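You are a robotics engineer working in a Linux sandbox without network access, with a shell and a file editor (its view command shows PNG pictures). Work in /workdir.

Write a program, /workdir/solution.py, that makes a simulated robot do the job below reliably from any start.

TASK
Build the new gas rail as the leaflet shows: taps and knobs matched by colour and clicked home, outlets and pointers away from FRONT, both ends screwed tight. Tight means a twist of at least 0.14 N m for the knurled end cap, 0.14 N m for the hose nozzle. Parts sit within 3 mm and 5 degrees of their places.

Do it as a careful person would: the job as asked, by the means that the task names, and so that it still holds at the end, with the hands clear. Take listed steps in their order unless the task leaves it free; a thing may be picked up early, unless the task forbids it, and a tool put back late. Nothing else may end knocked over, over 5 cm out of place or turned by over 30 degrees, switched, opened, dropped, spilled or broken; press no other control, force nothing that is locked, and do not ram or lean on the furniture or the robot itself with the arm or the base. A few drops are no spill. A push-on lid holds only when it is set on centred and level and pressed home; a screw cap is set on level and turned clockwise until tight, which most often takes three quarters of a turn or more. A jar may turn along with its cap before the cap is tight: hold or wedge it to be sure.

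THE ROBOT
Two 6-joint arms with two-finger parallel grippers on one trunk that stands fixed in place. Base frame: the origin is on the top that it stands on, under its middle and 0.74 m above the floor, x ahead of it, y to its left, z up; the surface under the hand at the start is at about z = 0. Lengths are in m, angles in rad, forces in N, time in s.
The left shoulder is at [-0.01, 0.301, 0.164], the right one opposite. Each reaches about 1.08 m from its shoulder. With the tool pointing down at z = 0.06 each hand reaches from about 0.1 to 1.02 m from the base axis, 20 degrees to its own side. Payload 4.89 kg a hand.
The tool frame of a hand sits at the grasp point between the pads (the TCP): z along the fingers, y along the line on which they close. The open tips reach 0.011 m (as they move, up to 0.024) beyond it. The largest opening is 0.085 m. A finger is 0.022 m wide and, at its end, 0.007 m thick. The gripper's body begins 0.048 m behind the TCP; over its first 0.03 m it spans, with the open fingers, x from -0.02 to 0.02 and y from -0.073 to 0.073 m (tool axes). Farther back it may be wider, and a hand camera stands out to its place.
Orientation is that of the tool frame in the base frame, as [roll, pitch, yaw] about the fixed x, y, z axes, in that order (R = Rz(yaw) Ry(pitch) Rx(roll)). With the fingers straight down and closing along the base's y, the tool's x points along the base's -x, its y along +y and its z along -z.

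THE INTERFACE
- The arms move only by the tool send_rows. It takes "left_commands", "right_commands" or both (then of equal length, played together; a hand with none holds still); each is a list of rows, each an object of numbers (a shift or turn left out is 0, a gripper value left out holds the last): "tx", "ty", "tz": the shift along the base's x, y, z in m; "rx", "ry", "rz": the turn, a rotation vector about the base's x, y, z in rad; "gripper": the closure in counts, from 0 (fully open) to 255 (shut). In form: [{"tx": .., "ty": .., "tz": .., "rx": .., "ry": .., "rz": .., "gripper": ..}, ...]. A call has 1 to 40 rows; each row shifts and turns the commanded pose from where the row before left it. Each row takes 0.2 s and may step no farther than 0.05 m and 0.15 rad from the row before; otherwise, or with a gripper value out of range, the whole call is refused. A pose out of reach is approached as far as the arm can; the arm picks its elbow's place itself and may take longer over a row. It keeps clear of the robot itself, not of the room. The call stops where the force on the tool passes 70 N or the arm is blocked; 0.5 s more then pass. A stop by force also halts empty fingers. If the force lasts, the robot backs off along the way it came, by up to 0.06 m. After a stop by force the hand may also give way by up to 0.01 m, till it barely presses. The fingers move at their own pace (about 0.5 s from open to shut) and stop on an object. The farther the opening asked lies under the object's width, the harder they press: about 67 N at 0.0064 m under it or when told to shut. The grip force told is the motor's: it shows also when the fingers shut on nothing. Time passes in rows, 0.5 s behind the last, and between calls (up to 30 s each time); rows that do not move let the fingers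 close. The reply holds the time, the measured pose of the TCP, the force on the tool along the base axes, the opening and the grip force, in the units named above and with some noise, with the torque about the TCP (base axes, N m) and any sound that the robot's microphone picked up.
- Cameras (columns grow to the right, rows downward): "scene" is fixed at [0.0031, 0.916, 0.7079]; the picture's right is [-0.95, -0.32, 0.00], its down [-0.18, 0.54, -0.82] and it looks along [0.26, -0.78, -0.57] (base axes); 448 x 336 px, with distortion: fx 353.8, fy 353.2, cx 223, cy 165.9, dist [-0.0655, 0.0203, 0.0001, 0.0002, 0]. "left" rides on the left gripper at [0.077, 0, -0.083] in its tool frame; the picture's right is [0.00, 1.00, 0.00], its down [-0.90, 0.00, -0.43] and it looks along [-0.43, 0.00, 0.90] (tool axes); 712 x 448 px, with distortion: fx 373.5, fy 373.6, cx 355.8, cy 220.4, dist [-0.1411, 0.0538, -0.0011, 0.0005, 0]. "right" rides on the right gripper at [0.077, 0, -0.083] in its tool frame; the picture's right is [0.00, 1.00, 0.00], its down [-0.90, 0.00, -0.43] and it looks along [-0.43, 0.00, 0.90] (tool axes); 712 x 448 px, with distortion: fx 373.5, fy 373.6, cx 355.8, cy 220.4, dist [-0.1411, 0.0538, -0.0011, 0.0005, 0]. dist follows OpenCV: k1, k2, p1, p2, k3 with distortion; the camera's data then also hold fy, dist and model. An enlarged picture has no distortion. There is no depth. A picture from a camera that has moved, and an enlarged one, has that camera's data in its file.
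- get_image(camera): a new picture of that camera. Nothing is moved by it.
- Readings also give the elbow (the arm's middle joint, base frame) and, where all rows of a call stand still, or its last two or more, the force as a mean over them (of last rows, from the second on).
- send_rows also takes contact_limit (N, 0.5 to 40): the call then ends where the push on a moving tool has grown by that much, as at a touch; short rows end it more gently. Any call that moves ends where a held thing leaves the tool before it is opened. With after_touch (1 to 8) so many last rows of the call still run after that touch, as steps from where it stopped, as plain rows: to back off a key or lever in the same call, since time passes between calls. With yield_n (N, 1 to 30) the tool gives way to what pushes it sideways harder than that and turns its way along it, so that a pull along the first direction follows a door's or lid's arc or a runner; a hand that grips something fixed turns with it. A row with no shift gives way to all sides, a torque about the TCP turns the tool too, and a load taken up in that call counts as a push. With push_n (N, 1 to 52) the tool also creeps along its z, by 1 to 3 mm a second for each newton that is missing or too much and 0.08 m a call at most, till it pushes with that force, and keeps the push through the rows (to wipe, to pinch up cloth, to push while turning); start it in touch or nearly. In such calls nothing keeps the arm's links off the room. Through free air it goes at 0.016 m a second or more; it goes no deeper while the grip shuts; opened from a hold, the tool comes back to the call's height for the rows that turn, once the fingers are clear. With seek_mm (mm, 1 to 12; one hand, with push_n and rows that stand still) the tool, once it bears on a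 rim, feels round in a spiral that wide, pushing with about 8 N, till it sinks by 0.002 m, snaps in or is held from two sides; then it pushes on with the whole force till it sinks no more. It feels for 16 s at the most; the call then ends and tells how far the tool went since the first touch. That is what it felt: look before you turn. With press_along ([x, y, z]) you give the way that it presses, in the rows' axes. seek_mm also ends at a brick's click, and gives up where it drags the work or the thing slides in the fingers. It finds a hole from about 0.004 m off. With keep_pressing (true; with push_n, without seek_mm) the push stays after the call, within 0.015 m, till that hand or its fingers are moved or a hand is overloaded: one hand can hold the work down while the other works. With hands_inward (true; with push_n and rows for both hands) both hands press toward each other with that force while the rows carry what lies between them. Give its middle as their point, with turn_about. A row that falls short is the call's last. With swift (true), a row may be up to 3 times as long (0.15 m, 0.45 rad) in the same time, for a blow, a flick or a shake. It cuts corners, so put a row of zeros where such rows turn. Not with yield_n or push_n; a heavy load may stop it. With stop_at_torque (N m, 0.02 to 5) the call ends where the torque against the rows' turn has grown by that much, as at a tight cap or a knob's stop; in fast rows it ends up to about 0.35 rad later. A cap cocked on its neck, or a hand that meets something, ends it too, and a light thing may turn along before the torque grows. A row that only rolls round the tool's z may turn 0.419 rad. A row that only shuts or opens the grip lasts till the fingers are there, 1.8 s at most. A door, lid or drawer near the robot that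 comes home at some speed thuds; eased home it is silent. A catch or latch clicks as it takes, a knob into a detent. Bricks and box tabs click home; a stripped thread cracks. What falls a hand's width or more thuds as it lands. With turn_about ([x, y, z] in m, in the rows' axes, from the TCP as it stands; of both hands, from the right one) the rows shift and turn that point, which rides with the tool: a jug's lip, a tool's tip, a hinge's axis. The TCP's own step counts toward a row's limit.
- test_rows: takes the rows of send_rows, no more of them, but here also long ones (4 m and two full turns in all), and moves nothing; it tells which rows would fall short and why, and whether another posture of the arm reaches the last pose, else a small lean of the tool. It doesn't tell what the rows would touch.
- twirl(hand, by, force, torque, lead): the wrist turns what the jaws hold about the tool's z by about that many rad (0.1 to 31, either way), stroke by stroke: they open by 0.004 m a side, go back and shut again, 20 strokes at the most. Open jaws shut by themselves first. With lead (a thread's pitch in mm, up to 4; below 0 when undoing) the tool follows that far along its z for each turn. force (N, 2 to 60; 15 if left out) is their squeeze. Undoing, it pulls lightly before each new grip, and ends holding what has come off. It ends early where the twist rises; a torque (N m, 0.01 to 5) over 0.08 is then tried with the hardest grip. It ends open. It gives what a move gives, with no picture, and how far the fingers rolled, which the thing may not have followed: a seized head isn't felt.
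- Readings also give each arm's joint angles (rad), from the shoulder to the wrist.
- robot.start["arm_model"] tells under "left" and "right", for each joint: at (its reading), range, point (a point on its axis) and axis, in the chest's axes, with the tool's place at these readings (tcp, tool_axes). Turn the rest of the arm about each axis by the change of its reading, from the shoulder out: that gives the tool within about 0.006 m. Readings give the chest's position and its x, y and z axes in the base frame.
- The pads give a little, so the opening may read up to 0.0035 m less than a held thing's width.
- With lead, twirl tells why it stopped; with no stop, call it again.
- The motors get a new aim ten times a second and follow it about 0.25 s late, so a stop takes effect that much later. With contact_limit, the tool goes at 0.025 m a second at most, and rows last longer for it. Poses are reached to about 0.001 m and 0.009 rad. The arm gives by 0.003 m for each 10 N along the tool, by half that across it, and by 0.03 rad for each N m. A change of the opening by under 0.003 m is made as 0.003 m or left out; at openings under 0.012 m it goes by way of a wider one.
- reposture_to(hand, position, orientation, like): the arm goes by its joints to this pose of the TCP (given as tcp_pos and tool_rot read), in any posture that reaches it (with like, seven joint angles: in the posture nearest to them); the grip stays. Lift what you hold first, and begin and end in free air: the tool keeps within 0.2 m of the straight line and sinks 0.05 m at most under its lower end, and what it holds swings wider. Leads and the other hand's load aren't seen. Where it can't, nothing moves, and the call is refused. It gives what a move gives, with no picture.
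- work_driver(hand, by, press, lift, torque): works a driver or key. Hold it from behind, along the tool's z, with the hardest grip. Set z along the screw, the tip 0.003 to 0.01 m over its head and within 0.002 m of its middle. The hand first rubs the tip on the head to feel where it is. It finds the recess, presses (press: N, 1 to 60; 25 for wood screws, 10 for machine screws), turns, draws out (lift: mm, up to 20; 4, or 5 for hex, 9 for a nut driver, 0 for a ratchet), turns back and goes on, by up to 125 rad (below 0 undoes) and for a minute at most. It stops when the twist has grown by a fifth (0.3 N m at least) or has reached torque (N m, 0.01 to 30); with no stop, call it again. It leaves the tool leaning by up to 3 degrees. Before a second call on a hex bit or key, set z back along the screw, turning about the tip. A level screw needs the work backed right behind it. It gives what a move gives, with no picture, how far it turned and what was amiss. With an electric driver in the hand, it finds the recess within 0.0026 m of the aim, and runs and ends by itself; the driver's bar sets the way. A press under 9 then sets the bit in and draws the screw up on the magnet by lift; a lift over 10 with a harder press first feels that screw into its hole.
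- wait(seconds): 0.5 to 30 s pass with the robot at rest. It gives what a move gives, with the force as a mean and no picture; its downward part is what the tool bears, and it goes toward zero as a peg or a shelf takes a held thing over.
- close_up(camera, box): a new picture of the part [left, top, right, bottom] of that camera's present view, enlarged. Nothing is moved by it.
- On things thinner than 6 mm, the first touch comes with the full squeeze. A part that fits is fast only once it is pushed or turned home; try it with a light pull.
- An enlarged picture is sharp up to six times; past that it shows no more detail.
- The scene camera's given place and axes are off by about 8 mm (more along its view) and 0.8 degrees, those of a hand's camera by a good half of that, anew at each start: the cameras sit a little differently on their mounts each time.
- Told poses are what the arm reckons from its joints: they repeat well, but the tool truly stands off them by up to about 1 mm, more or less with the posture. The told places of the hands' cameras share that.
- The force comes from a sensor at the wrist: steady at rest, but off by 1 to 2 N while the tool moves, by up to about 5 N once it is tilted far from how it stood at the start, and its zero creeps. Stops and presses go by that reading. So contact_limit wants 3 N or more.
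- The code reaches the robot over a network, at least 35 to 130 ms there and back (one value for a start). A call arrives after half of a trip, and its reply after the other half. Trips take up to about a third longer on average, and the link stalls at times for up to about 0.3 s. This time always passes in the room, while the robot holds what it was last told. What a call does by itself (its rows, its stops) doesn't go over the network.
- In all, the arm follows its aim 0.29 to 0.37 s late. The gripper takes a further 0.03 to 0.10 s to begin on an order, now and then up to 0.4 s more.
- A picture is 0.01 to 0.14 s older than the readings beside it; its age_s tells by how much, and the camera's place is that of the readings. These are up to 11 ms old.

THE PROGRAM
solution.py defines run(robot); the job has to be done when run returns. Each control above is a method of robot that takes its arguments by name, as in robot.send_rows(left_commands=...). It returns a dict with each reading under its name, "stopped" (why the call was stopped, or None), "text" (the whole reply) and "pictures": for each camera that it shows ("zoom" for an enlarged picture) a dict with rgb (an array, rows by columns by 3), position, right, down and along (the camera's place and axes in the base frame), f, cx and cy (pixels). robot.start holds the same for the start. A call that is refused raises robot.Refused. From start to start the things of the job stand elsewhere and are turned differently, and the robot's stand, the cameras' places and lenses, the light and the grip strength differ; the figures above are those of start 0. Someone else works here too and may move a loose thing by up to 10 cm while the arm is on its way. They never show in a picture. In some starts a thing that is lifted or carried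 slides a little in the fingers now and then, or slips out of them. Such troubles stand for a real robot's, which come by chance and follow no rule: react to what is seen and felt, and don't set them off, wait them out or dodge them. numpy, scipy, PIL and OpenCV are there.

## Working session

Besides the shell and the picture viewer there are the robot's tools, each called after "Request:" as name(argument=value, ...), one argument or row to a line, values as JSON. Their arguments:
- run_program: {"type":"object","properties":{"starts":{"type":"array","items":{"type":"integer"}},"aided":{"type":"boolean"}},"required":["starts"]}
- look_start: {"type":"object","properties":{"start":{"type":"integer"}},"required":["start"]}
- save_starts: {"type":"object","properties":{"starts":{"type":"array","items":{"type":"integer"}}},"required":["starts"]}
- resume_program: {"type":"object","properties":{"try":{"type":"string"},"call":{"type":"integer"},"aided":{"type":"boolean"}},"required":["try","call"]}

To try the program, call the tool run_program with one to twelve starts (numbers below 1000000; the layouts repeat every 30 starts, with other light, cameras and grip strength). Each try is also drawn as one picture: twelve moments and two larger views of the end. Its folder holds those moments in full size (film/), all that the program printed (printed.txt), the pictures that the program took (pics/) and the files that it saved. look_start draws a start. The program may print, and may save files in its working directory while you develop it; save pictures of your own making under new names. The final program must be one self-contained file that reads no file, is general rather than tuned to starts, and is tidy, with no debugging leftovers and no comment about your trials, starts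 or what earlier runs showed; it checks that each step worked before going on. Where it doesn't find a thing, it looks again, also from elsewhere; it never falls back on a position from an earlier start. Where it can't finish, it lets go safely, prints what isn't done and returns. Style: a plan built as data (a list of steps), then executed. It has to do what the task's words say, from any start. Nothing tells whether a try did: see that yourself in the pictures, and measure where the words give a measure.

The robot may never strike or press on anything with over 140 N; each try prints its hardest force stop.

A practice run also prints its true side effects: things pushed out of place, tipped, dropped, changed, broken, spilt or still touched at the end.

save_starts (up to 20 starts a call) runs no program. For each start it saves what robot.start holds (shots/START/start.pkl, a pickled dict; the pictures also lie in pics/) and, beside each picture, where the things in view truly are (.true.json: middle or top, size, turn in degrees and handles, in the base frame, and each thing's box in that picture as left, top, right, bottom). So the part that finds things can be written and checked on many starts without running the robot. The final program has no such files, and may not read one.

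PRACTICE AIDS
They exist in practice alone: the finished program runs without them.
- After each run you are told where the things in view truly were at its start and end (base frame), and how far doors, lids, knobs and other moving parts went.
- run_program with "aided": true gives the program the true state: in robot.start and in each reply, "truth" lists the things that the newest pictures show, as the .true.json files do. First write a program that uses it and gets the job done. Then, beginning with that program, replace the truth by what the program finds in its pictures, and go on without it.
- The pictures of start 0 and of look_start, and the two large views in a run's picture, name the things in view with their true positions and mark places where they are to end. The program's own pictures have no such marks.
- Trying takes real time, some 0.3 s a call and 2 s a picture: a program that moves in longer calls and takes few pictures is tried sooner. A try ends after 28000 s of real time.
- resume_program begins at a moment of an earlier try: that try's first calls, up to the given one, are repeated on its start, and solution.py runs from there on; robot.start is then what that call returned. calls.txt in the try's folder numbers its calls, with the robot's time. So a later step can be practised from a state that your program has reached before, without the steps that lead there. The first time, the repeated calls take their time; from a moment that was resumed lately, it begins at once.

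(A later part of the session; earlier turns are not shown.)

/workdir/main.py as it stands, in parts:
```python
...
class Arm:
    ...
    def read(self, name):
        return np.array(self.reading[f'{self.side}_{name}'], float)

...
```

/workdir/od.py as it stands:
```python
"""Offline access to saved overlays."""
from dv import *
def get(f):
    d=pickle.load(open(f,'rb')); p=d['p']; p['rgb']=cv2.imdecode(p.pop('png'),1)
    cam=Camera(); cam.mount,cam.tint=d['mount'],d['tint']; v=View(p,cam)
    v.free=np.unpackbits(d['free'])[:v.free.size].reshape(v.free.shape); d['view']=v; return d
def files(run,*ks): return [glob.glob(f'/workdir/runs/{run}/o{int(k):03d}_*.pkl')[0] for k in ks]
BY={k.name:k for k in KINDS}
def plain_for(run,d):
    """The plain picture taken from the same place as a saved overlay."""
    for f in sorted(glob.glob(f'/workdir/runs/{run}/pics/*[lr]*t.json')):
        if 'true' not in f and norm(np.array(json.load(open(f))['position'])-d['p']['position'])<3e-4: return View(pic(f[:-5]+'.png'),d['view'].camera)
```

View /workdir/v/a.png

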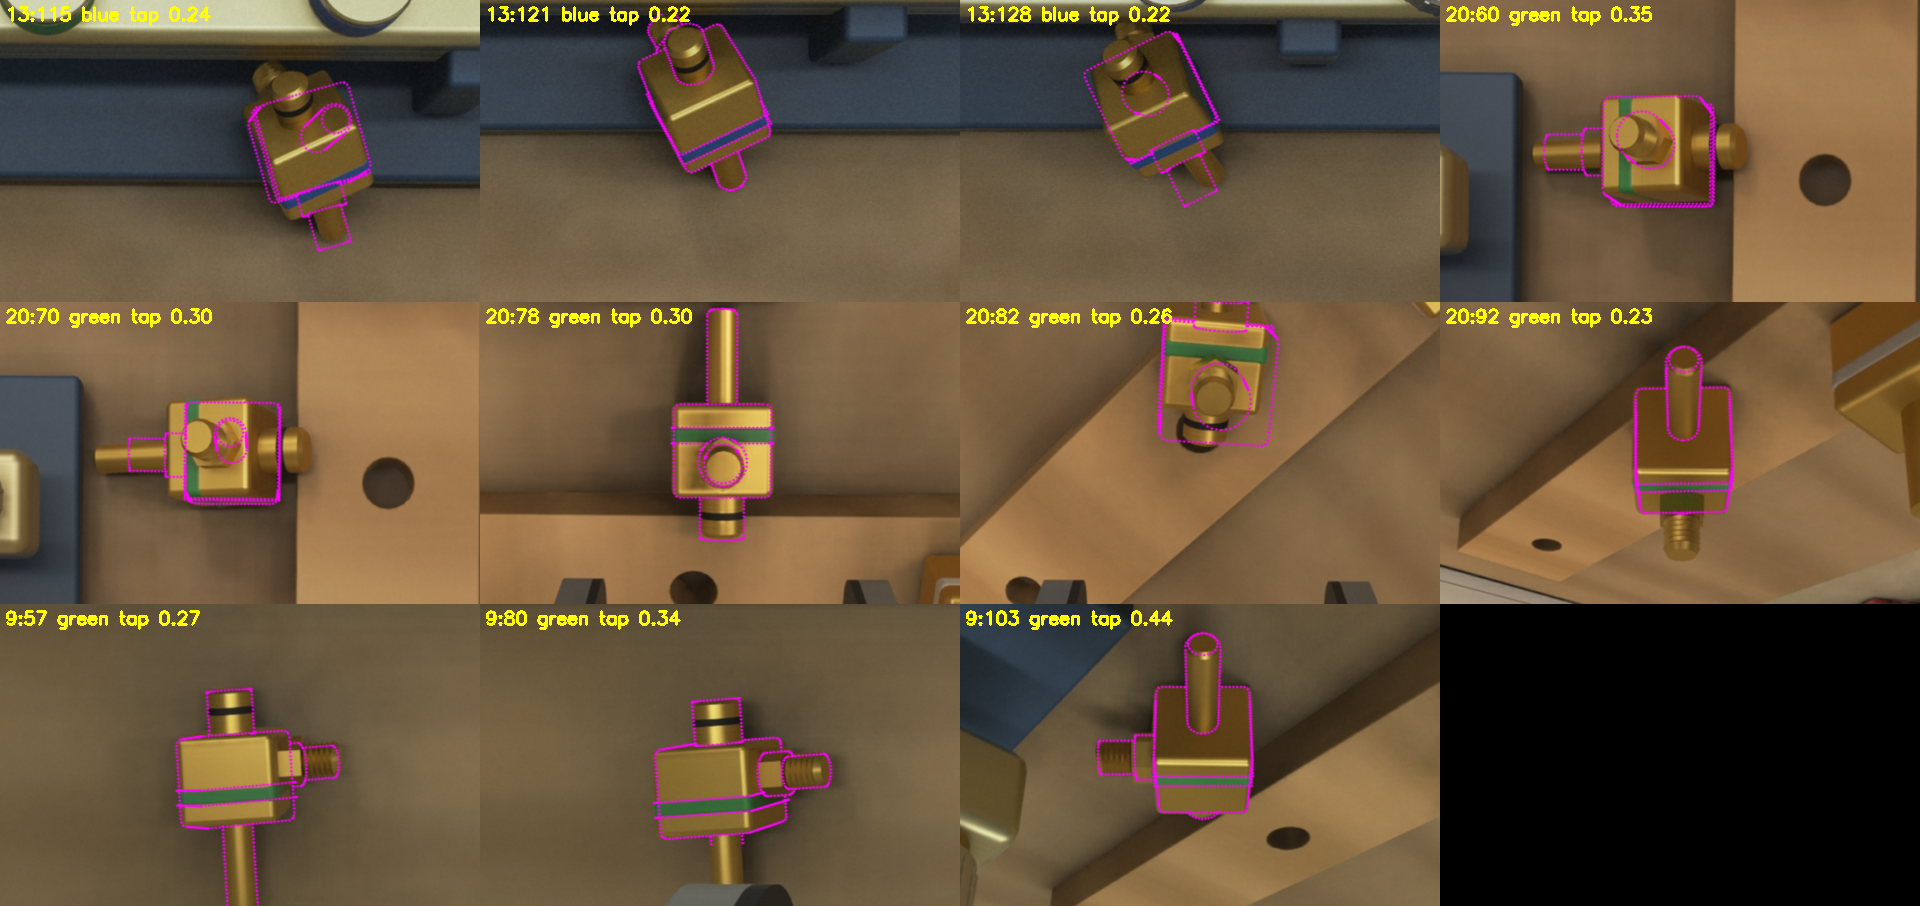

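```bash
cd /workdir && awk '$1>442 && $1<566' runs/017_start20/log.txt | grep -v oracle | cut -c1-200; python - <<'E'
from od import *
d=get(files('017_start20',78)[0]); print([t for t in d['truth'] if 'medium gas' in t['name']])
E
```

```text
 442.4 #316   . l 25 [-17.3 207.5 -43.2] 1.57 131  -> [354.3 237.9 129.4] F [ 0.6 -0.3  1.6] Tz 0.0 w 41.6 0 q 1.73  
 442.4 #317   ID green tap 0.30 [353.4 236.2  27.6] tilt109 z>-89 x>-89 3 o078 TRUE medium gas t [  0.6 -10.2   6.4] y0.0 t107 12.3s
 442.4 #318   GRIP green tap left cost 4.6 lean 20 slant 89 open 42 tool [353.5 229.9  45. ] hold [ 0.  -0.  18.5] [-1.0, -0.0, -0.01] stopover 48 3.1s
 464.5 #320   . l 29 [ -0.8  -8.  -49.4] 3.14 131  -> [354.  229.9  79.6] F [0.9 0.5 0.6] Tz 0.01 w 41.6 0 q -1.13  
 466.5 #321   . l 7 [  0.    0.  -34.6] 0.00  cont=6 -> [353.1 230.4  45.8] F [0.9 0.5 0.6] Tz 0.03 w 41.6 0 q -1.13  
 468.2 #322   . l 1 [0. 0. 0.] 0.00 255  -> [353.  230.3  45.9] F [0.4 0.6 1.5] Tz 0.04 w 26.1 56 q -1.13  
 468.2 #322   == set_down 
 469.7 #324    . l 4 [  0.    0.  114.1] 0.00   -> [353.8 230.1 159.3] F [ 1.3  1.  -0.1] Tz 0.04 w 26.1 56 q -1.13  
 472.4 #325    . l 10 [ -82.6 -210.4  -84.8] 0.33   -> [270.6  19.4  74.6] F [0.7 1.  0.8] Tz 0.01 w 26.1 56 q -0.77  
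 472.4 #326    FIT check_load green tap 0.59 d [-2.3 -0.5 -0.2] [-0.  -2.2  0. ] o079
 474.2 #327    . l 2 [  1.1   1.9 -11.2] 0.03   -> [271.8  21.7  62.9] F [0.9 0.8 0.1] Tz 0.01 w 26.1 56 q -0.77  
 475.3 #328    . l 2 [-0.1 -0.4 -4.5] 0.00   -> [271.7  21.5  58.7] F [0.5 0.8 0. ] Tz 0.0 w 26.1 56 q -0.77  
 478.0 #329    . l 10 [  0.    0.  -19.3] 0.00  cont=6 -> [271.9  21.7  43.3] F [1.  0.7 1.6] Tz -0.01 w 26.1 56 q -0.77  the force on the tool changed by as much as was asked
 478.9 #330    . l 1 [ 0.1 -0.   0.2] 0.00   -> [271.9  21.7  43.3] F [1.5 0.3 1.6] Tz -0.01 w 26.1 56 q -0.77  
 479.7 #331    . l 1 [ 0.1 -0.1  0.2] 0.00   -> [272.   21.6  44.1] F [1.4 0.6 0.1] Tz 0.0 w 26.1 55 q -0.77  
 480.6 #332    . l 1 [ 0.1 -0.  -0.3] 0.00   -> [272.   21.6  44.1] F [1.3 0.4 0.4] Tz 0.01 w 26.1 56 q -0.77  
 481.6 #333    . l 1 [0. 0. 0.] 0.00 141  -> [271.8  21.6  43.2] F [0.8 0.2 1.3] Tz 0.0 w 38.0 0 q -0.76  
 481.6 #334   GRIP green tap left cost 2.7 lean 50 slant 40 open 42 tool [271.6   4.3  37.9] hold [ 0.  0. 20.] [0.64, 0.0, -0.77] stopover 24 0.3s
 483.3 #336   . l 3 [ 0.   0.  56.8] 0.00   -> [271.8  21.5 100.7] F [ 0.6 -0.1  0.2] Tz -0.02 w 38.0 0 q -0.76  
 491.2 #337   . l 36 [ -0.2 -17.2  27.2] 3.15 131  -> [271.9   3.7 127. ] F [ 1.6  2.  -1.4] Tz 0.12 w 41.9 0 q 2.77  
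 491.2 #338   ID green tap 0.51 [271.4  20.8  24.8] tilt89 z>-90 x>138 3 o080 TRUE medium gas t [ 0.6 -6.8  8.2] y0.0 t90 12.3s
 491.2 #339   GRIP green tap left cost 2.5 lean 50 slant 39 open 42 tool [271.2   5.5  37.7] hold [-0. -0. 20.] [0.63, 0.0, -0.77] stopover 24 0.3s
 505.6 #341   . l 5 [ -0.7   1.8 -54.3] 0.01 131  -> [271.4   5.4  72.5] F [ 1.3  0.9 -0.3] Tz 0.1 w 41.9 0 q 2.77  
 507.6 #342   . l 7 [  0.    0.  -34.8] 0.00  cont=6 -> [271.8   5.2  37.8] F [0.9 1.3 0.2] Tz 0.03 w 41.9 0 q 2.77  
 508.9 #343   . l 1 [0. 0. 0.] 0.00 255  -> [271.8   5.   38. ] F [1.  1.5 0.7] Tz 0.05 w 26.1 55 q 2.77  
 508.9 #343   == set_down 
 510.5 #345    . l 4 [  0.   0. 122.] 0.00   -> [271.6   5.2 160. ] F [ 1.7  2.1 -2.3] Tz 0.11 w 26.1 56 q 2.77  
 516.3 #346    . l 26 [ 99.3 285.2 -72. ] 1.73   -> [370.7 289.9  87.4] F [ 0.3 -1.4  1.6] Tz -0.08 w 26.1 56 q 0.41  
 516.3 #347    FIT check_load green tap 0.61 d [-3.4  0.4  6.9] [0.  5.3 0. ] o081
 518.2 #348    . l 2 [ 0.2 -0.2 -1.6] 0.09   -> [370.9 289.9  86.2] F [ 0.4 -0.5  2.2] Tz -0.03 w 26.1 55 q 0.45  
 519.3 #349    . l 2 [-0.  -0.2 -5.4] 0.01   -> [370.8 289.8  80.1] F [-0.1 -1.1  1.8] Tz -0.04 w 26.1 56 q 0.46  
 521.7 #350    . l 10 [  0.    0.  -18.3] 0.00  cont=6 -> [371.3 289.8  68.3] F [ 0.6 -0.6  3.2] Tz -0.04 w 26.1 55 q 0.46  the force on the tool changed by as much as was asked
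 522.6 #351    . l 1 [0.1 0.1 0.1] 0.00   -> [371.3 289.8  68.3] F [ 0.5 -1.1  2.9] Tz -0.06 w 26.1 56 q 0.46  
 523.7 #352    . l 2 [ 0.   0.  -3.5] 0.00  cont=6 -> [371.3 289.8  68.3] F [ 0.4 -1.2  2.9] Tz -0.07 w 26.1 56 q 0.46  the force on the tool changed by as much as was asked
 524.6 #353    . l 1 [ 0.1 -0.   0. ] 0.00   -> [371.3 289.8  68.3] F [ 0.4 -1.4  3.3] Tz -0.09 w 26.1 56 q 0.46  
 525.7 #354    . l 2 [ 0.   0.  -3.5] 0.00  cont=6 -> [371.4 289.9  68.3] F [ 0.4 -1.2  3.1] Tz -0.06 w 26.1 55 q 0.46  the force on the tool changed by as much as was asked
 526.5 #355    . l 1 [ 0.1 -0.   0.1] 0.00   -> [371.4 289.9  68.3] F [ 0.7 -1.2  3.3] Tz -0.06 w 26.1 56 q 0.46  
 527.7 #356    . l 2 [ 0.   0.  -3.5] 0.00  cont=6 -> [371.5 289.9  68.3] F [ 0.8 -0.5  3.6] Tz -0.06 w 26.1 56 q 0.46  the force on the tool changed by as much as was asked
 528.8 #357    . l 1 [0. 0. 0.] 0.00 141  -> [371.5 289.9  68.3] F [ 0.3 -0.7  3.4] Tz -0.04 w 38.0 0 q 0.46  
 528.8 #358   GRIP green tap left cost 0.5 lean 0 slant 0 open 42 tool [362.4 281.5  59. ] hold [ 0.   0.  15.5] [0.0, 0.0, -1.0] stopover False 0.3s
 530.3 #360   . l 2 [ 0.   0.  31.7] 0.00   -> [370.9 289.9 100.2] F [ 0.  -1.3  2. ] Tz -0.07 w 38.0 0 q 0.46  
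 533.1 #361   . l 11 [-8.5 -8.4 48.8] 0.59 131  -> [362.4 281.  148.7] F [0.8 0.6 1. ] Tz 0.0 w 41.9 0 q 0.81  
 533.1 #362   ID green tap 0.26 [341.4 264.4  65.1] tilt174 z>30 x>-138 3 o082 TRUE medium gas t [ -4.4  -5.4 -16.1] y-49.0 t90 10.7s
 533.1 #363   GRIP green tap left cost 6.1 lean 60 slant 114 open 42 tool [345.5 268.3  68.4] hold [ 0.  -0.   6.5] [0.91, -0.0, 0.41] stopover 48 1.2s
 546.4 #365   . l 2 [ 0.   0.  11.3] 0.00   -> [362.6 281.8 160.2] F [1.2 0.2 1.1] Tz -0.02 w 41.9 0 q 0.81  
 554.6 #366   . l 38 [-17.1 -13.5 -56.8] 3.24 131  -> [345.6 268.  103.8] F [ 0.1 -1.5  3.1] Tz -0.12 w 41.9 0 q -2.92  
 556.9 #367   . l 8 [  0.    0.  -35.4] 0.00  cont=6 -> [345.5 268.   68.7] F [ 0.3 -2.2  3.5] Tz -0.2 w 41.9 0 q -2.92  
 557.9 #368   . l 1 [0. 0. 0.] 0.00 255  -> [345.6 268.1  68.8] F [ 0.7 -2.3  4. ] Tz -0.25 w 26.1 56 q -2.92  
 557.9 #368   == set_down 
 559.5 #370    . l 4 [  0.    0.  111.2] 0.00   -> [345.3 268.1 179.7] F [-0.2 -1.7  1.3] Tz -0.12 w 26.1 56 q -2.92  
 565.4 #371    . l 26 [ -74.2 -227.9 -102.5] 1.68   -> [271.5  40.3  76.9] F [ 0.8  1.7 -0.1] Tz 0.02 w 26.1 56 q -0.63  
 565.4 #372    FIT check_load green tap 0.05 d [-3.3 -0.   7.8] [ 0.   6.5 -0. ] o083
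 565.4 #372  !! Setback: the green tap is not seen in the fingers
 565.4 #372  == recover
[{'name': 'medium gas tap', 'centre': [0.354, 0.226, 0.034], 'size': [0.026, 0.042, 0.061], 'yaw': 0.0, 'tilt': 107, 'foot_top_z': [0.005, 0.063]}]
```

```bash
cd /workdir && cat > t_sink.py <<'E'
import sys,glob,re,collections
import numpy as np
D=dict(nozzle=(16,5),cap=(16,5),tap=(12,1),switch=(25,.5),knob=(11.5,1.5))
out=collections.defaultdict(list)
for d in sorted(sum((glob.glob(f'/workdir/runs/{a}*') for a in sys.argv[1:]),[])):
    L=open(d+'/log.txt').read().split('\n'); ctx=''
    for i,l in enumerate(L):
        if '==' in l: ctx=l.split('==')[1].split()[0]
        m=re.search(r'check_load \w+ (\w+) ',l)
        if not m or ctx!='insert' or 'FIT' not in l: continue
        fam=m[1]; seq=[]; p0=None
        for k in L[i+1:i+25]:
            if ' . ' not in k: 
                if 'oracle' in k: continue
                break
            p=np.array(re.search(r'-> \[(.*?)\]',k)[1].split(),float)
            if 'cont=' in k and p0 is None: p0=prev
            if p0 is not None: seq.append(('S' if 'seek' in k else '')+f'{p[2]-p0[2]+4+D[fam][0]-D[fam][1]:.1f}' if 'cont=' in k or 'seek' in k else ''); last=p
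            prev=p
        if p0 is not None: out[fam].append(f"{d.split('start')[1]}:{'>'.join(s for s in seq if s)}({np.hypot(*(last-p0)[:2]):.1f})")
for k,v in out.items(): print(k,' '.join(v))
E
python t_sink.py 017; grep -h seek runs/017*/log.txt | cut -c1-260 | sed -E 's/.*seek=4//' | cut -d']' -f3- | cut -c30-200 | sed -E 's/^[^a-z]*//' | sed -E 's/[0-9.]+/N/g' | sort | uniq -c | sort -rn | head
```

```text
nozzle 10:1.5(0.6) 13:12.3>S1.5(1.8) 15:5.8>S-4.9(5.1) 17:1.8(0.5) 19:11.4>S0.1(4.5) 20:5.5>5.5>5.5>5.5(0.2) 20:12.0>S1.3(1.6) 21:12.9>S2.5>2.5>2.5>2.5(2.3) 25:0.3(0.1) 26:10.7>S0.1(1.5) 3:1.2(0.8) 7:6.6>S-3.9(1.5) 9:15.0>S3.4>3.4>3.4>3.4(0.6)
cap 10:12.7>S4.0>4.0>4.0>4.0(3.1) 13:7.4>S-4.2(3.9) 15:12.2>S2.9(1.1) 17:1.5(1.2) 19:6.5>S-6.0(3.2) 20:11.8>S1.6(0.9) 21:8.7>S-2.7(3.5) 25:7.0>S-5.7(2.9) 26:1.1(1.0) 3:1.4(0.5) 7:2.5(0.7) 9:0.0(1.5)
tap 10:-1.8(0.2) 10:-0.1(0.3) 10:0.5(0.2) 13:4.9>4.9>4.9>4.9(0.2) 15:10.7>S0.8(1.1) 15:9.8>S0.4(1.2) 15:0.7(0.1) 17:-0.1(0.5) 17:1.9(0.7) 17:10.5>S1.5(1.1) 19:0.5(0.2) 19:0.9(0.2) 19:1.2(0.1) 20:0.0(0.3) 21:0.4(0.6) 21:2.2(0.7) 21:1.7(0.2) 25:0.3(0.5) 25:0.3(1.0) 25:0.7(0.2) 26:-0.3(0.5) 26:5.2>0.4(1.0) 26:10.8>S1.2(0.4) 3:8.1>S-1.6(1.7) 3:1.1(0.3) 3:9.8>S1.2(1.5) 7:10.7>S0.7(0.6) 7:9.8>S0.8(1.8) 7:12.6>S1.7(1.9) 9:11.1>S0.6(1.3) 9:1.9(0.2) 9:12.5>S1.5(1.7) 9:9.4>S0.4(1.7)
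switch 10:23.4>S12.4>12.3>12.2>12.2(1.3) 10:1.1(0.5) 10:1.1(0.4) 15:25.1>S1.9(1.1) 15:24.5>S2.0(0.9) 15:1.4(0.8) 17:24.0>S0.5(0.4) 17:22.6>S-1.4(0.4) 17:24.6>S0.9(1.7) 19:0.8(0.2) 19:3.6>2.4(0.6) 19:1.6(0.3) 21:23.7>S0.6(1.4) 21:2.0(0.7) 21:22.6>S12.0>12.0>12.0>12.0(0.8) 25:13.2>13.2>13.0>13.0(0.6) 25:0.7(1.2) 25:1.1(0.4) 26:1.1(0.3) 26:2.2(0.4) 3:24.7>S1.3(0.6) 3:2.4(0.2) 3:13.5>13.3>13.2>12.7(0.5) 7:22.6>S-0.5(0.5) 7:0.2(0.7) 7:19.6>S13.4>13.4>13.4>13.4(2.2) 9:6.1>2.0>2.0>2.0(1.0) 9:27.0>S3.2>3.2>3.1>3.1(1.3) 9:1.5(0.1)
knob 10:10.8>S0.4(0.8) 10:8.2>S-0.3(1.2) 10:9.0>S-0.9(0.2) 15:-0.4(0.4) 15:8.0>S-2.3(1.2) 15:8.6>S-0.7(1.1) 17:-1.0(0.5) 17:9.0>S-0.7(0.7) 17:-0.1(0.2) 19:-2.3(0.5) 19:9.7>S0.4(1.5) 19:0.8(0.3) 21:0.1(0.2) 21:0.0(0.5) 21:-0.2(0.0) 25:0.5(0.7) 25:-0.1(1.4) 25:7.9>S-1.1(1.2) 3:-0.3(0.7) 3:-0.5(0.4) 3:0.3(0.1) 7:8.5>S-2.2(0.9) 7:1.2(0.6) 7:9.1>S-0.5(1.4) 9:0.1(0.4) 9:-1.4(0.5) 9:9.6>S-0.2(0.5)
     34 sank and bears again, or is held from two sides
      9 t sank and bears again, or is held from two sides
      5 it sank and bears again, or is held from two sides
      1 ank and bears again, or is held from two sides
      1 
```

```bash
cd /workdir && cat > t_click.py <<'E'
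import sys,glob,re
import numpy as np
for d in sorted(sum((glob.glob(f'/workdir/runs/{a}*') for a in sys.argv[1:]),[])):
    L=open(d+'/log.txt').read().split('\n'); o=[]
    for i,l in enumerate(L):
        if '== click' not in l: continue
        Z=[];F=[]
        for k in L[i+1:i+40]:
            if '==' in k and 'regrip' not in k: break
            if ' . ' not in k: continue
            Z.append(float(re.search(r'-> \[(.*?)\]',k)[1].split()[2])); F.append(float(re.search(r'F \[(.*?)\]',k)[1].split()[2])); g=re.search(r' w \S+ (\d+)',k)[1]
            if 'snap' in k: break
        if Z: o.append(f"{l.split()[-1][0]}{max(F):.0f}N/{Z[0]-Z[-1]:.1f}mm")
    print(d.split('/')[-1],g,*o)
E
python t_click.py 016 017
```

```text
016_start0 67 t42N/1.5mm t32N/1.0mm t38N/1.5mm k15N/1.0mm k25N/1.4mm k22N/1.4mm
016_start19 67
016_start2 62 t31N/1.1mm t40N/1.4mm t35N/1.1mm k23N/1.3mm k31N/1.3mm k13N/1.4mm
016_start5 62 t33N/1.6mm t38N/1.0mm t26N/1.2mm k22N/0.4mm k29N/1.2mm k17N/1.7mm
017_start10 56 t20N/1.2mm t33N/1.4mm t36N/1.2mm k34N/1.4mm k22N/1.4mm k19N/1.2mm
017_start13 0 t42N/15.7mm t-0N/0.0mm
017_start15 66 t32N/1.1mm t30N/1.3mm t42N/1.4mm k25N/1.3mm k27N/1.3mm k30N/1.5mm
017_start17 70 t30N/1.1mm t46N/1.3mm t39N/1.3mm k38N/1.3mm k21N/1.1mm k22N/1.6mm
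017_start19 70 t19N/0.9mm t35N/1.6mm t43N/1.6mm k23N/1.1mm k16N/1.5mm k16N/1.5mm
017_start20 56 t37N/1.2mm
017_start21 47 t23N/1.5mm t28N/1.2mm t19N/1.1mm k27N/1.3mm k22N/1.1mm k26N/1.1mm
017_start25 65 t17N/1.1mm t43N/1.1mm t22N/1.3mm k26N/1.3mm k32N/1.3mm k30N/1.3mm
017_start26 65 t34N/1.6mm t23N/1.3mm t24N/1.1mm
017_start3 73 t32N/1.1mm t23N/1.2mm t42N/1.5mm k26N/1.3mm k25N/1.3mm k33N/1.6mm
017_start7 52 t37N/1.0mm t27N/1.5mm t24N/1.2mm k24N/1.2mm k26N/1.2mm k34N/1.3mm
017_start9 55 t28N/1.3mm t50N/15.2mm t0N/0.0mm t34N/1.5mm t34N/1.5mm k21N/1.3mm k23N/1.2mm k35N/1.1mm
```

```bash
cd /workdir && awk '$1>455 && $1<640' runs/017_start26/log.txt | grep -vE "oracle|JUNK|ID none" | cut -c1-180 | awk 'NR<=22 || /ID ign|GRIP|scan/'; echo; awk '$1>590 && $1<650' runs/017_start7/log.txt | grep -vE "oracle|JUNK|ID none| \. " | cut -c1-180;  awk '$1>605 && $1<615' runs/017_start7/log.txt | cut -c1-180
```

```text
 456.1 #334   . l 5 [  1.2  -0.9 -54.4] 0.05 117  -> [ 224.9 -222.7   71.2] F [0.1 0.  0.5] Tz 0.01 w 46.2 0 q -0.2  
 458.4 #335   . l 8 [  0.    0.  -35.2] 0.00  cont=6 -> [ 224.8 -223.    36.2] F [0.1 0.4 0.7] Tz 0.0 w 46.2 0 q -0.2  
 459.6 #336   . l 1 [0. 0. 0.] 0.00 255  -> [ 224.8 -223.    36.3] F [0.1 0.2 1.2] Tz 0.02 w 29.9 65 q -0.2  
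 459.6 #336   == insert ignition switch
 461.0 #338    . l 3 [ 0.   0.  63.7] 0.00   -> [ 224.6 -222.8  100.2] F [0.3 0.2 0.1] Tz 0.01 w 29.9 65 q -0.2  
 463.6 #339    . l 9 [146.6 152.4  77.1] 0.25   -> [371.5 -70.  176.8] F [-0.2  0.1 -0.1] Tz 0.0 w 29.9 65 q -0.8  
 463.6 #340    RAIL 0.68 [371.4 -70.8   0. ] [ 0.2 -0.5  0.1] 0.00  0.3s
 463.6 #341    FIT check_load ignition switch 0.65 d [ 1.  -0.3 -1.5] [-0.  -2.6 -0. ] o060
 465.7 #342    . l 2 [  0.2  -2.7 -12. ] 0.04   -> [371.9 -73.6 165.4] F [0.7 0.3 0.5] Tz 0.01 w 29.9 65 q -0.78  
 466.9 #343    . l 2 [-0.2  0.9 -5.6] 0.01   -> [371.7 -72.7 159.4] F [ 0.5  0.5 -0.2] Tz 0.02 w 29.9 64 q -0.78  
 470.7 #344    . l 16 [  0.    0.  -31.1] 0.00  cont=6 -> [371.7 -72.3 133.1] F [-0.1 -0.1  1.4] Tz 0.01 w 29.9 65 q -0.78  the force on the tool changed by as much as was asked
 471.6 #345    . l 1 [-0.1 -0.1  0.2] 0.00   -> [371.7 -72.3 133.1] F [0.  0.  1.2] Tz 0.0 w 29.9 65 q -0.78  
 472.6 #346    . l 1 [-0.1 -0.1  0.1] 0.00   -> [371.7 -72.3 133.1] F [0.  0.1 1. ] Tz 0.02 w 29.9 65 q -0.78  
 473.5 #347    . l 1 [-0.1 -0.1  0.1] 0.00   -> [371.7 -72.3 133.1] F [-0.2  0.2  1. ] Tz 0.02 w 29.9 64 q -0.78  
 473.5 #347  == inspect ignition switch
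 474.6 #348   . l 1 [0. 0. 0.] 0.00 130  -> [370.7 -72.6 132.8] F [0.2 0.1 0.7] Tz 0.01 w 41.5 0 q -0.78  
 475.9 #350   . l 2 [ 0.   0.  27.2] 0.00   -> [371.2 -72.4 161. ] F [ 0.3 -0.6 -0.4] Tz 0.0 w 41.5 0 q -0.78  
 477.5 #351   . l 4 [ 0.2  1.6 33.5] 0.05 129  -> [371.7 -70.5 194.3] F [ 0.3  0.2 -0.4] Tz -0.02 w 41.5 0 q -0.8  
 477.5 #352   RAIL 0.70 [371.4 -70.9   0. ] [-0.1 -0.1 -0. ] -0.03  0.3s
 477.5 #353   FIT examine ignition switch 0.64 d [-0.2  0.2  1.4] [-1.1  0.1 -0. ] o061
 477.5 #353  == put_on ignition switch
 477.5 #354   GRIP ignition switch left cost 3.8 lean 0 slant 39 open 46 tool [ 205.7 -352.5   36. ] hold [ 4.  0. 23.] [-0.64, 0.0, -0.77] stopover False 0.2s
 484.4 #357   ID ignition switch 0.60 [ 209.8 -353.4   12.9] tilt38 z>179 x>-1 1 o062 TRUE ignition swi [0.2 1.4 0.1] y157.0 t40 1.1s
 484.4 #358   GRIP ignition switch left cost 3.7 lean 0 slant 38 open 46 tool [ 205.8 -353.4   35.9] hold [ 4. -0. 23.] [-0.62, -0.0, -0.78] stopover False 0.2s
 492.6 #363   == scan [ -80.  -283.5]
 496.9 #368   == scan [ 50. 100.]
 503.7 #377   == scan [ 50. 370.]
 513.4 #390   == scan [100. 250.]
 524.5 #405   == scan [-60. 150.]
 536.6 #415   == scan [100.   0.]
 554.1 #424   == scan [  50. -220.]
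 557.3 #428    ID ignition switch 0.70 [ 161.  -417.9    5.5] tilt0 z>-161 x>1 1 o103 TRUE ignition swi [-0.   0.9  0.5] y177.0 t0 0.7s
 565.8 #434   GRIP ignition switch left cost 5.5 lean 20 slant 20 open 46 tool [ 168.9 -417.8   27.1] hold [ 0.  0. 23.] [-0.34, 0.0, -0.94] stopover False 1.4s
 576.9 #438   ID ignition switch 0.58 [ 161.4 -418.3    5.5] tilt0 z>-179 x>1 1 o106 TRUE ignition swi [-0.4  1.3  0.5] y177.0 t0 1.0s
 591.4 #444   GRIP ignition switch left cost 4.9 lean 20 slant 20 open 46 tool [ 169.3 -418.2   27.1] hold [ 0. -0. 23.] [-0.34, -0.0, -0.94] stopover False 1.4s
 602.7 #448   ID ignition switch 0.59 [ 161.2 -418.4    5.5] tilt0 z>-170 x>0 1 o107 TRUE ignition swi [-0.2  1.4  0.5] y177.0 t0 1.0s
 631.0 #456   == scan [-19.2 300. ]

 596.2 #449  == inspect ignition switch
 601.8 #454   RAIL 0.71 [322.7  27.2  -0. ] [-0.6 -1.3 -0. ] 0.75  0.4s
 601.8 #455   FIT examine ignition switch 0.65 d [0.2 0.  1.2] [ 0.1  1.3 -0.2] o065
 601.8 #455  == put_on blue knob
 601.8 #456   GRIP blue knob left cost 0.4 lean 0 slant 0 open 27 tool [ 372.5 -287.    53.8] hold [ 0.   0.  33.8] [-0.0, -0.0, -1.0] stopover False 0.3s
 608.3 #459   ID blue knob 0.71 [ 374.7 -288.1   20. ] tilt0 z>-89 x>-67 3 o066 TRUE small contro [-2.7  2.1  5. ] y-157.0 t0 0.6s
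 608.3 #460   GRIP blue knob left cost 0.3 lean 0 slant 0 open 27 tool [ 374.7 -288.1   53.8] hold [ 0.   0.  33.8] [-0.0, 0.0, -1.0] stopover False 0.3s
 614.5 #464  !! Setback: the fingers did not close on the blue knob
 614.5 #464  == recover
 615.7 #465   == scan [  80. -300.]
 615.7 #465  == put_on blue knob
 620.9 #469   RAIL 0.71 [324.1  28.    0. ] [1.4 0.8 0. ] 0.66  0.4s
 620.9 #470   FIT examine blue knob 0.01 d [ 0.1 -0.2  0.9] [0.2 0.1 0.4] o067
 620.9 #470   == scan [ 50. 100.]
 624.5 #479   == scan [ 50. 370.]
 639.2 #490   == scan [100. 250.]
 608.3 #458   . l 23 [  47.7 -240.5  -51.4] 1.96 174  -> [ 372.1 -287.2  143.2] F [-0.4  0.1  1. ] Tz 0.01 w 27.6 0 q -0.18  
 608.3 #459   ID blue knob 0.71 [ 374.7 -288.1   20. ] tilt0 z>-89 x>-67 3 o066 TRUE small contro [-2.7  2.1  5. ] y-157.0 t0 0.6s
 608.3 #460   GRIP blue knob left cost 0.3 lean 0 slant 0 open 27 tool [ 374.7 -288.1   53.8] hold [ 0.   0.  33.8] [-0.0, 0.0, -1.0] stopover False 0.3s
 611.1 #462   . l 5 [  2.6  -0.9 -54.4] 0.01 174  -> [ 375.  -288.3   88.9] F [0.  0.2 1.1] Tz 0.01 w 27.1 0 q -0.18  
 613.4 #463   . l 8 [  0.    0.  -35.1] 0.00  cont=6 -> [ 374.8 -288.3   53.8] F [0.3 0.1 0.5] Tz 0.01 w 27.1 0 q -0.18  
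 614.5 #464   . l 1 [0. 0. 0.] 0.00 255  -> [ 374.8 -288.3   53.7] F [ 0.3 -0.1  0.7] Tz 0.0 w 0.0 37 q -0.18  
 614.5 #464  !! Setback: the fingers did not close on the blue knob
 614.5 #464  == recover
```

```bash
cd /workdir && awk '$1>556 && $1<700' runs/017_start26/log.txt | grep -vE "JUNK|ID none" | cut -c1-230 | head -60
```

```text
 557.3 #426    . r 12 [ 154.1    1.9 -308.5] 0.44 0  -> [ 454.3 -291.5  311.7] F [ 0.7 -0.3  0.5] Tz 0.03 w 85.3 0 q -0.01  
 557.3 #428    ID ignition switch 0.70 [ 161.  -417.9    5.5] tilt0 z>-161 x>1 1 o103 TRUE ignition swi [-0.   0.9  0.5] y177.0 t0 0.7s
 557.3 #431    oracle right hand would fall short: row 10, 11 (row 10: the arm would meet the robot's body; short by 0.065 m and 0.0 rad; another posture of the arm reaches the last pose)
 565.8 #433    . r 12 [-154.2   -2.4  308.3] 0.44 0  -> [ 299.7 -293.6  619.8] F [0.8 1.  0. ] Tz -0.03 w 85.3 0 q -0.04  
 565.8 #434   GRIP ignition switch left cost 5.5 lean 20 slant 20 open 46 tool [ 168.9 -417.8   27.1] hold [ 0.  0. 23.] [-0.34, 0.0, -0.94] stopover False 1.4s
 574.8 #436   . l 40 [ -47.4 -665.4 -391.5] 2.85 117  -> [ 253.  -371.7  228.5] F [0.4 0.3 0.4] Tz 0.03 w 46.2 0 q -1.78  
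 576.9 #437   . l 7 [ -84.2  -45.4 -111.2] 0.28 117  -> [ 168.7 -417.   116.7] F [0.  0.1 0.8] Tz 0.04 w 46.2 0 q -1.96  
 576.9 #438   ID ignition switch 0.58 [ 161.4 -418.3    5.5] tilt0 z>-179 x>1 1 o106 TRUE ignition swi [-0.4  1.3  0.5] y177.0 t0 1.0s
 580.5 #440    . l 2 [ 0.   0.  43.3] 0.00   -> [ 168.6 -417.6  160.8] F [0.1 0.1 0.1] Tz 0.02 w 46.2 0 q -1.96  
 589.2 #441    . l 40 [181.7 673.6 449.8] 2.84 0  -> [350.3 256.8 610.2] F [0.5 0.  0.6] Tz 0.01 w 85.3 0 q -0.21  
 591.4 #442    . l 7 [-50.6  38.    9.4] 0.29 0  -> [300.2 294.2 620. ] F [0.3 0.2 0.3] Tz 0.01 w 85.3 0 q -0.03  
 591.4 #443    oracle right hand would fall short: row 13, 14 (row 13: the arm would meet the robot's body; short by 0.06 m and 0.0 rad; another posture of the arm reaches the last pose)
 591.4 #444   GRIP ignition switch left cost 4.9 lean 20 slant 20 open 46 tool [ 169.3 -418.2   27.1] hold [ 0. -0. 23.] [-0.34, -0.0, -0.94] stopover False 1.4s
 600.5 #446   . l 40 [ -46.2 -666.7 -391.6] 2.85 117  -> [ 252.8 -372.7  228.1] F [ 0.5 -0.1  1.1] Tz 0.01 w 46.2 0 q -1.78  
 602.7 #447   . l 7 [ -84.7  -45.6 -111.3] 0.28 117  -> [ 168.4 -418.3  116.8] F [0.4 0.2 0.9] Tz 0.03 w 46.2 0 q -1.96  
 602.7 #448   ID ignition switch 0.59 [ 161.2 -418.4    5.5] tilt0 z>-170 x>0 1 o107 TRUE ignition swi [-0.2  1.4  0.5] y177.0 t0 1.0s
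 602.7 #449    oracle left hand would fall short: row 4 (row 4: the arm would meet the robot's body; short by 0.066 m and 0.0 rad; no clear posture reaches the last pose from here)
 602.7 #450    oracle left hand would fall short: row 4 (row 4: the arm would meet the robot's body; short by 0.066 m and 0.0 rad; no clear posture reaches the last pose from here)
 620.2 #452    . l 2 [ 0.   0.  43.2] 0.00   -> [ 168.7 -418.2  160.3] F [ 0.2 -0.4  0.1] Tz -0.02 w 46.2 0 q -1.96  
 628.9 #453    . l 40 [181.8 674.1 450.2] 2.84 0  -> [350.  255.3 610.5] F [0.  0.  0.8] Tz -0.02 w 85.3 0 q -0.21  
 631.0 #454    . l 7 [-50.7  38.1   9.5] 0.29 0  -> [299.1 293.6 619.6] F [ 0.6 -0.1 -0.3] Tz 0.01 w 85.3 0 q -0.04  
 631.0 #455    oracle right hand would fall short: row 13, 14 (row 13: the arm would meet the robot's body; short by 0.092 m and 0.0 rad; another posture of the arm reaches the last pose)
 631.0 #456    oracle left hand would fall short: row 22, 23 (row 22: the arm would meet the other arm; short by 0.096 m and 0.0 rad; no clear posture reaches the last pose from here; it does with the tool turned by [-0.47
 631.0 #456  !! Setback: there is no way to take the ignition switch
 631.0 #456  == recover
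 631.0 #456   == scan [-19.2 300. ]
 634.6 #458    . l 12 [  85.   -64.3 -307. ] 0.45 0  -> [383.8 229.1 312.6] F [0.8 0.2 1.7] Tz 0.06 w 85.3 0 q 0.12  
 634.6 #466  == put_on ignition switch
 642.3 #468   . l 16 [ -12.  -375.  -118.1] 0.90 129  -> [ 372.3 -145.5  195. ] F [0.3 0.8 0.3] Tz 0.01 w 42.5 0 q 0.07  
 642.3 #469   RAIL 0.73 [371.3 -70.4   0. ] [-0.7  0.5  0. ] 0.00  0.3s
 642.3 #470   FIT examine ignition switch 0.09 d [ 0.   0.4 -4. ] [-0.3 -0.1  0.3] o115
 642.3 #471    oracle left hand would fall short: row 22 (row 22: the arm would meet the robot's body; short by 0.068 m and 0.0 rad; no clear posture reaches the last pose from here)
 642.3 #472    oracle left hand would fall short: row 22 (row 22: the arm would meet the robot's body; short by 0.068 m and 0.0 rad; no clear posture reaches the last pose from here)
 663.4 #474    . l 25 [-72.6 439.6 425. ] 0.78 0  -> [299.7 293.5 619.5] F [ 0.7 -0.2  0.1] Tz 0.0 w 85.3 0 q -0.03  
 663.4 #475    oracle right hand would fall short: row 13, 14 (row 13: the arm would meet the robot's body; short by 0.092 m and 0.0 rad; another posture of the arm reaches the last pose)
 663.4 #476    oracle left hand would fall short: row 22, 23 (row 22: the arm would meet the other arm; short by 0.096 m and 0.0 rad; no clear posture reaches the last pose from here; it does with the tool turned by [-0.47
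 663.4 #476  !! Setback: there is no way to take the ignition switch
 663.4 #476  == recover
 663.4 #476   == scan [-18.6 300. ]
 667.0 #478    . l 12 [  85.   -64.2 -306.9] 0.45 0  -> [384.7 229.2 312.9] F [ 0.9 -0.5  1.4] Tz -0.01 w 85.3 0 q 0.12  
 667.0 #487  == put_on ignition switch
 674.7 #489   . l 16 [ -13.4 -374.7 -118.4] 0.90 129  -> [ 371.3 -145.1  193.9] F [ 0.7  0.6 -0.1] Tz 0.0 w 42.2 0 q 0.08  
 674.7 #490   RAIL 0.73 [371.1 -70.2   0. ] [-0.2  0.2  0. ] 0.01  0.3s
 674.7 #491   FIT examine ignition switch 0.08 d [-0.2  0.2 -3.8] [-0.2 -0.2  0. ] o124
 674.7 #492    oracle left hand would fall short: row 22 (row 22: the arm would meet the robot's body; short by 0.068 m and 0.0 rad; no clear posture reaches the last pose from here)
 674.7 #493    oracle left hand would fall short: row 22 (row 22: the arm would meet the robot's body; short by 0.068 m and 0.0 rad; no clear posture reaches the last pose from here)
 694.7 #495    . l 25 [-71.6 439.2 426.1] 0.78 0  -> [299.1 294.1 620.3] F [0.9 0.4 0.1] Tz -0.01 w 85.3 0 q -0.04  
 694.7 #496    oracle right hand would fall short: row 13, 14 (row 13: the arm would meet the robot's body; short by 0.092 m and 0.0 rad; another posture of the arm reaches the last pose)
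 694.7 #497    oracle left hand would fall short: row 22, 23 (row 22: the arm would meet the other arm; short by 0.096 m and 0.0 rad; no clear posture reaches the last pose from here; it does with the tool turned by [-0.47
 694.7 #497  !! Setback: there is no way to take the ignition switch
 694.7 #497  == recover
 694.7 #497   == scan [-19.2 300. ]
 698.2 #499    . l 12 [  85.   -64.8 -307.7] 0.44 0  -> [384.4 228.9 312.5] F [0.3 0.  0.8] Tz 0.04 w 85.3 0 q 0.12  
 698.2 #507  == put_on ignition switch
```

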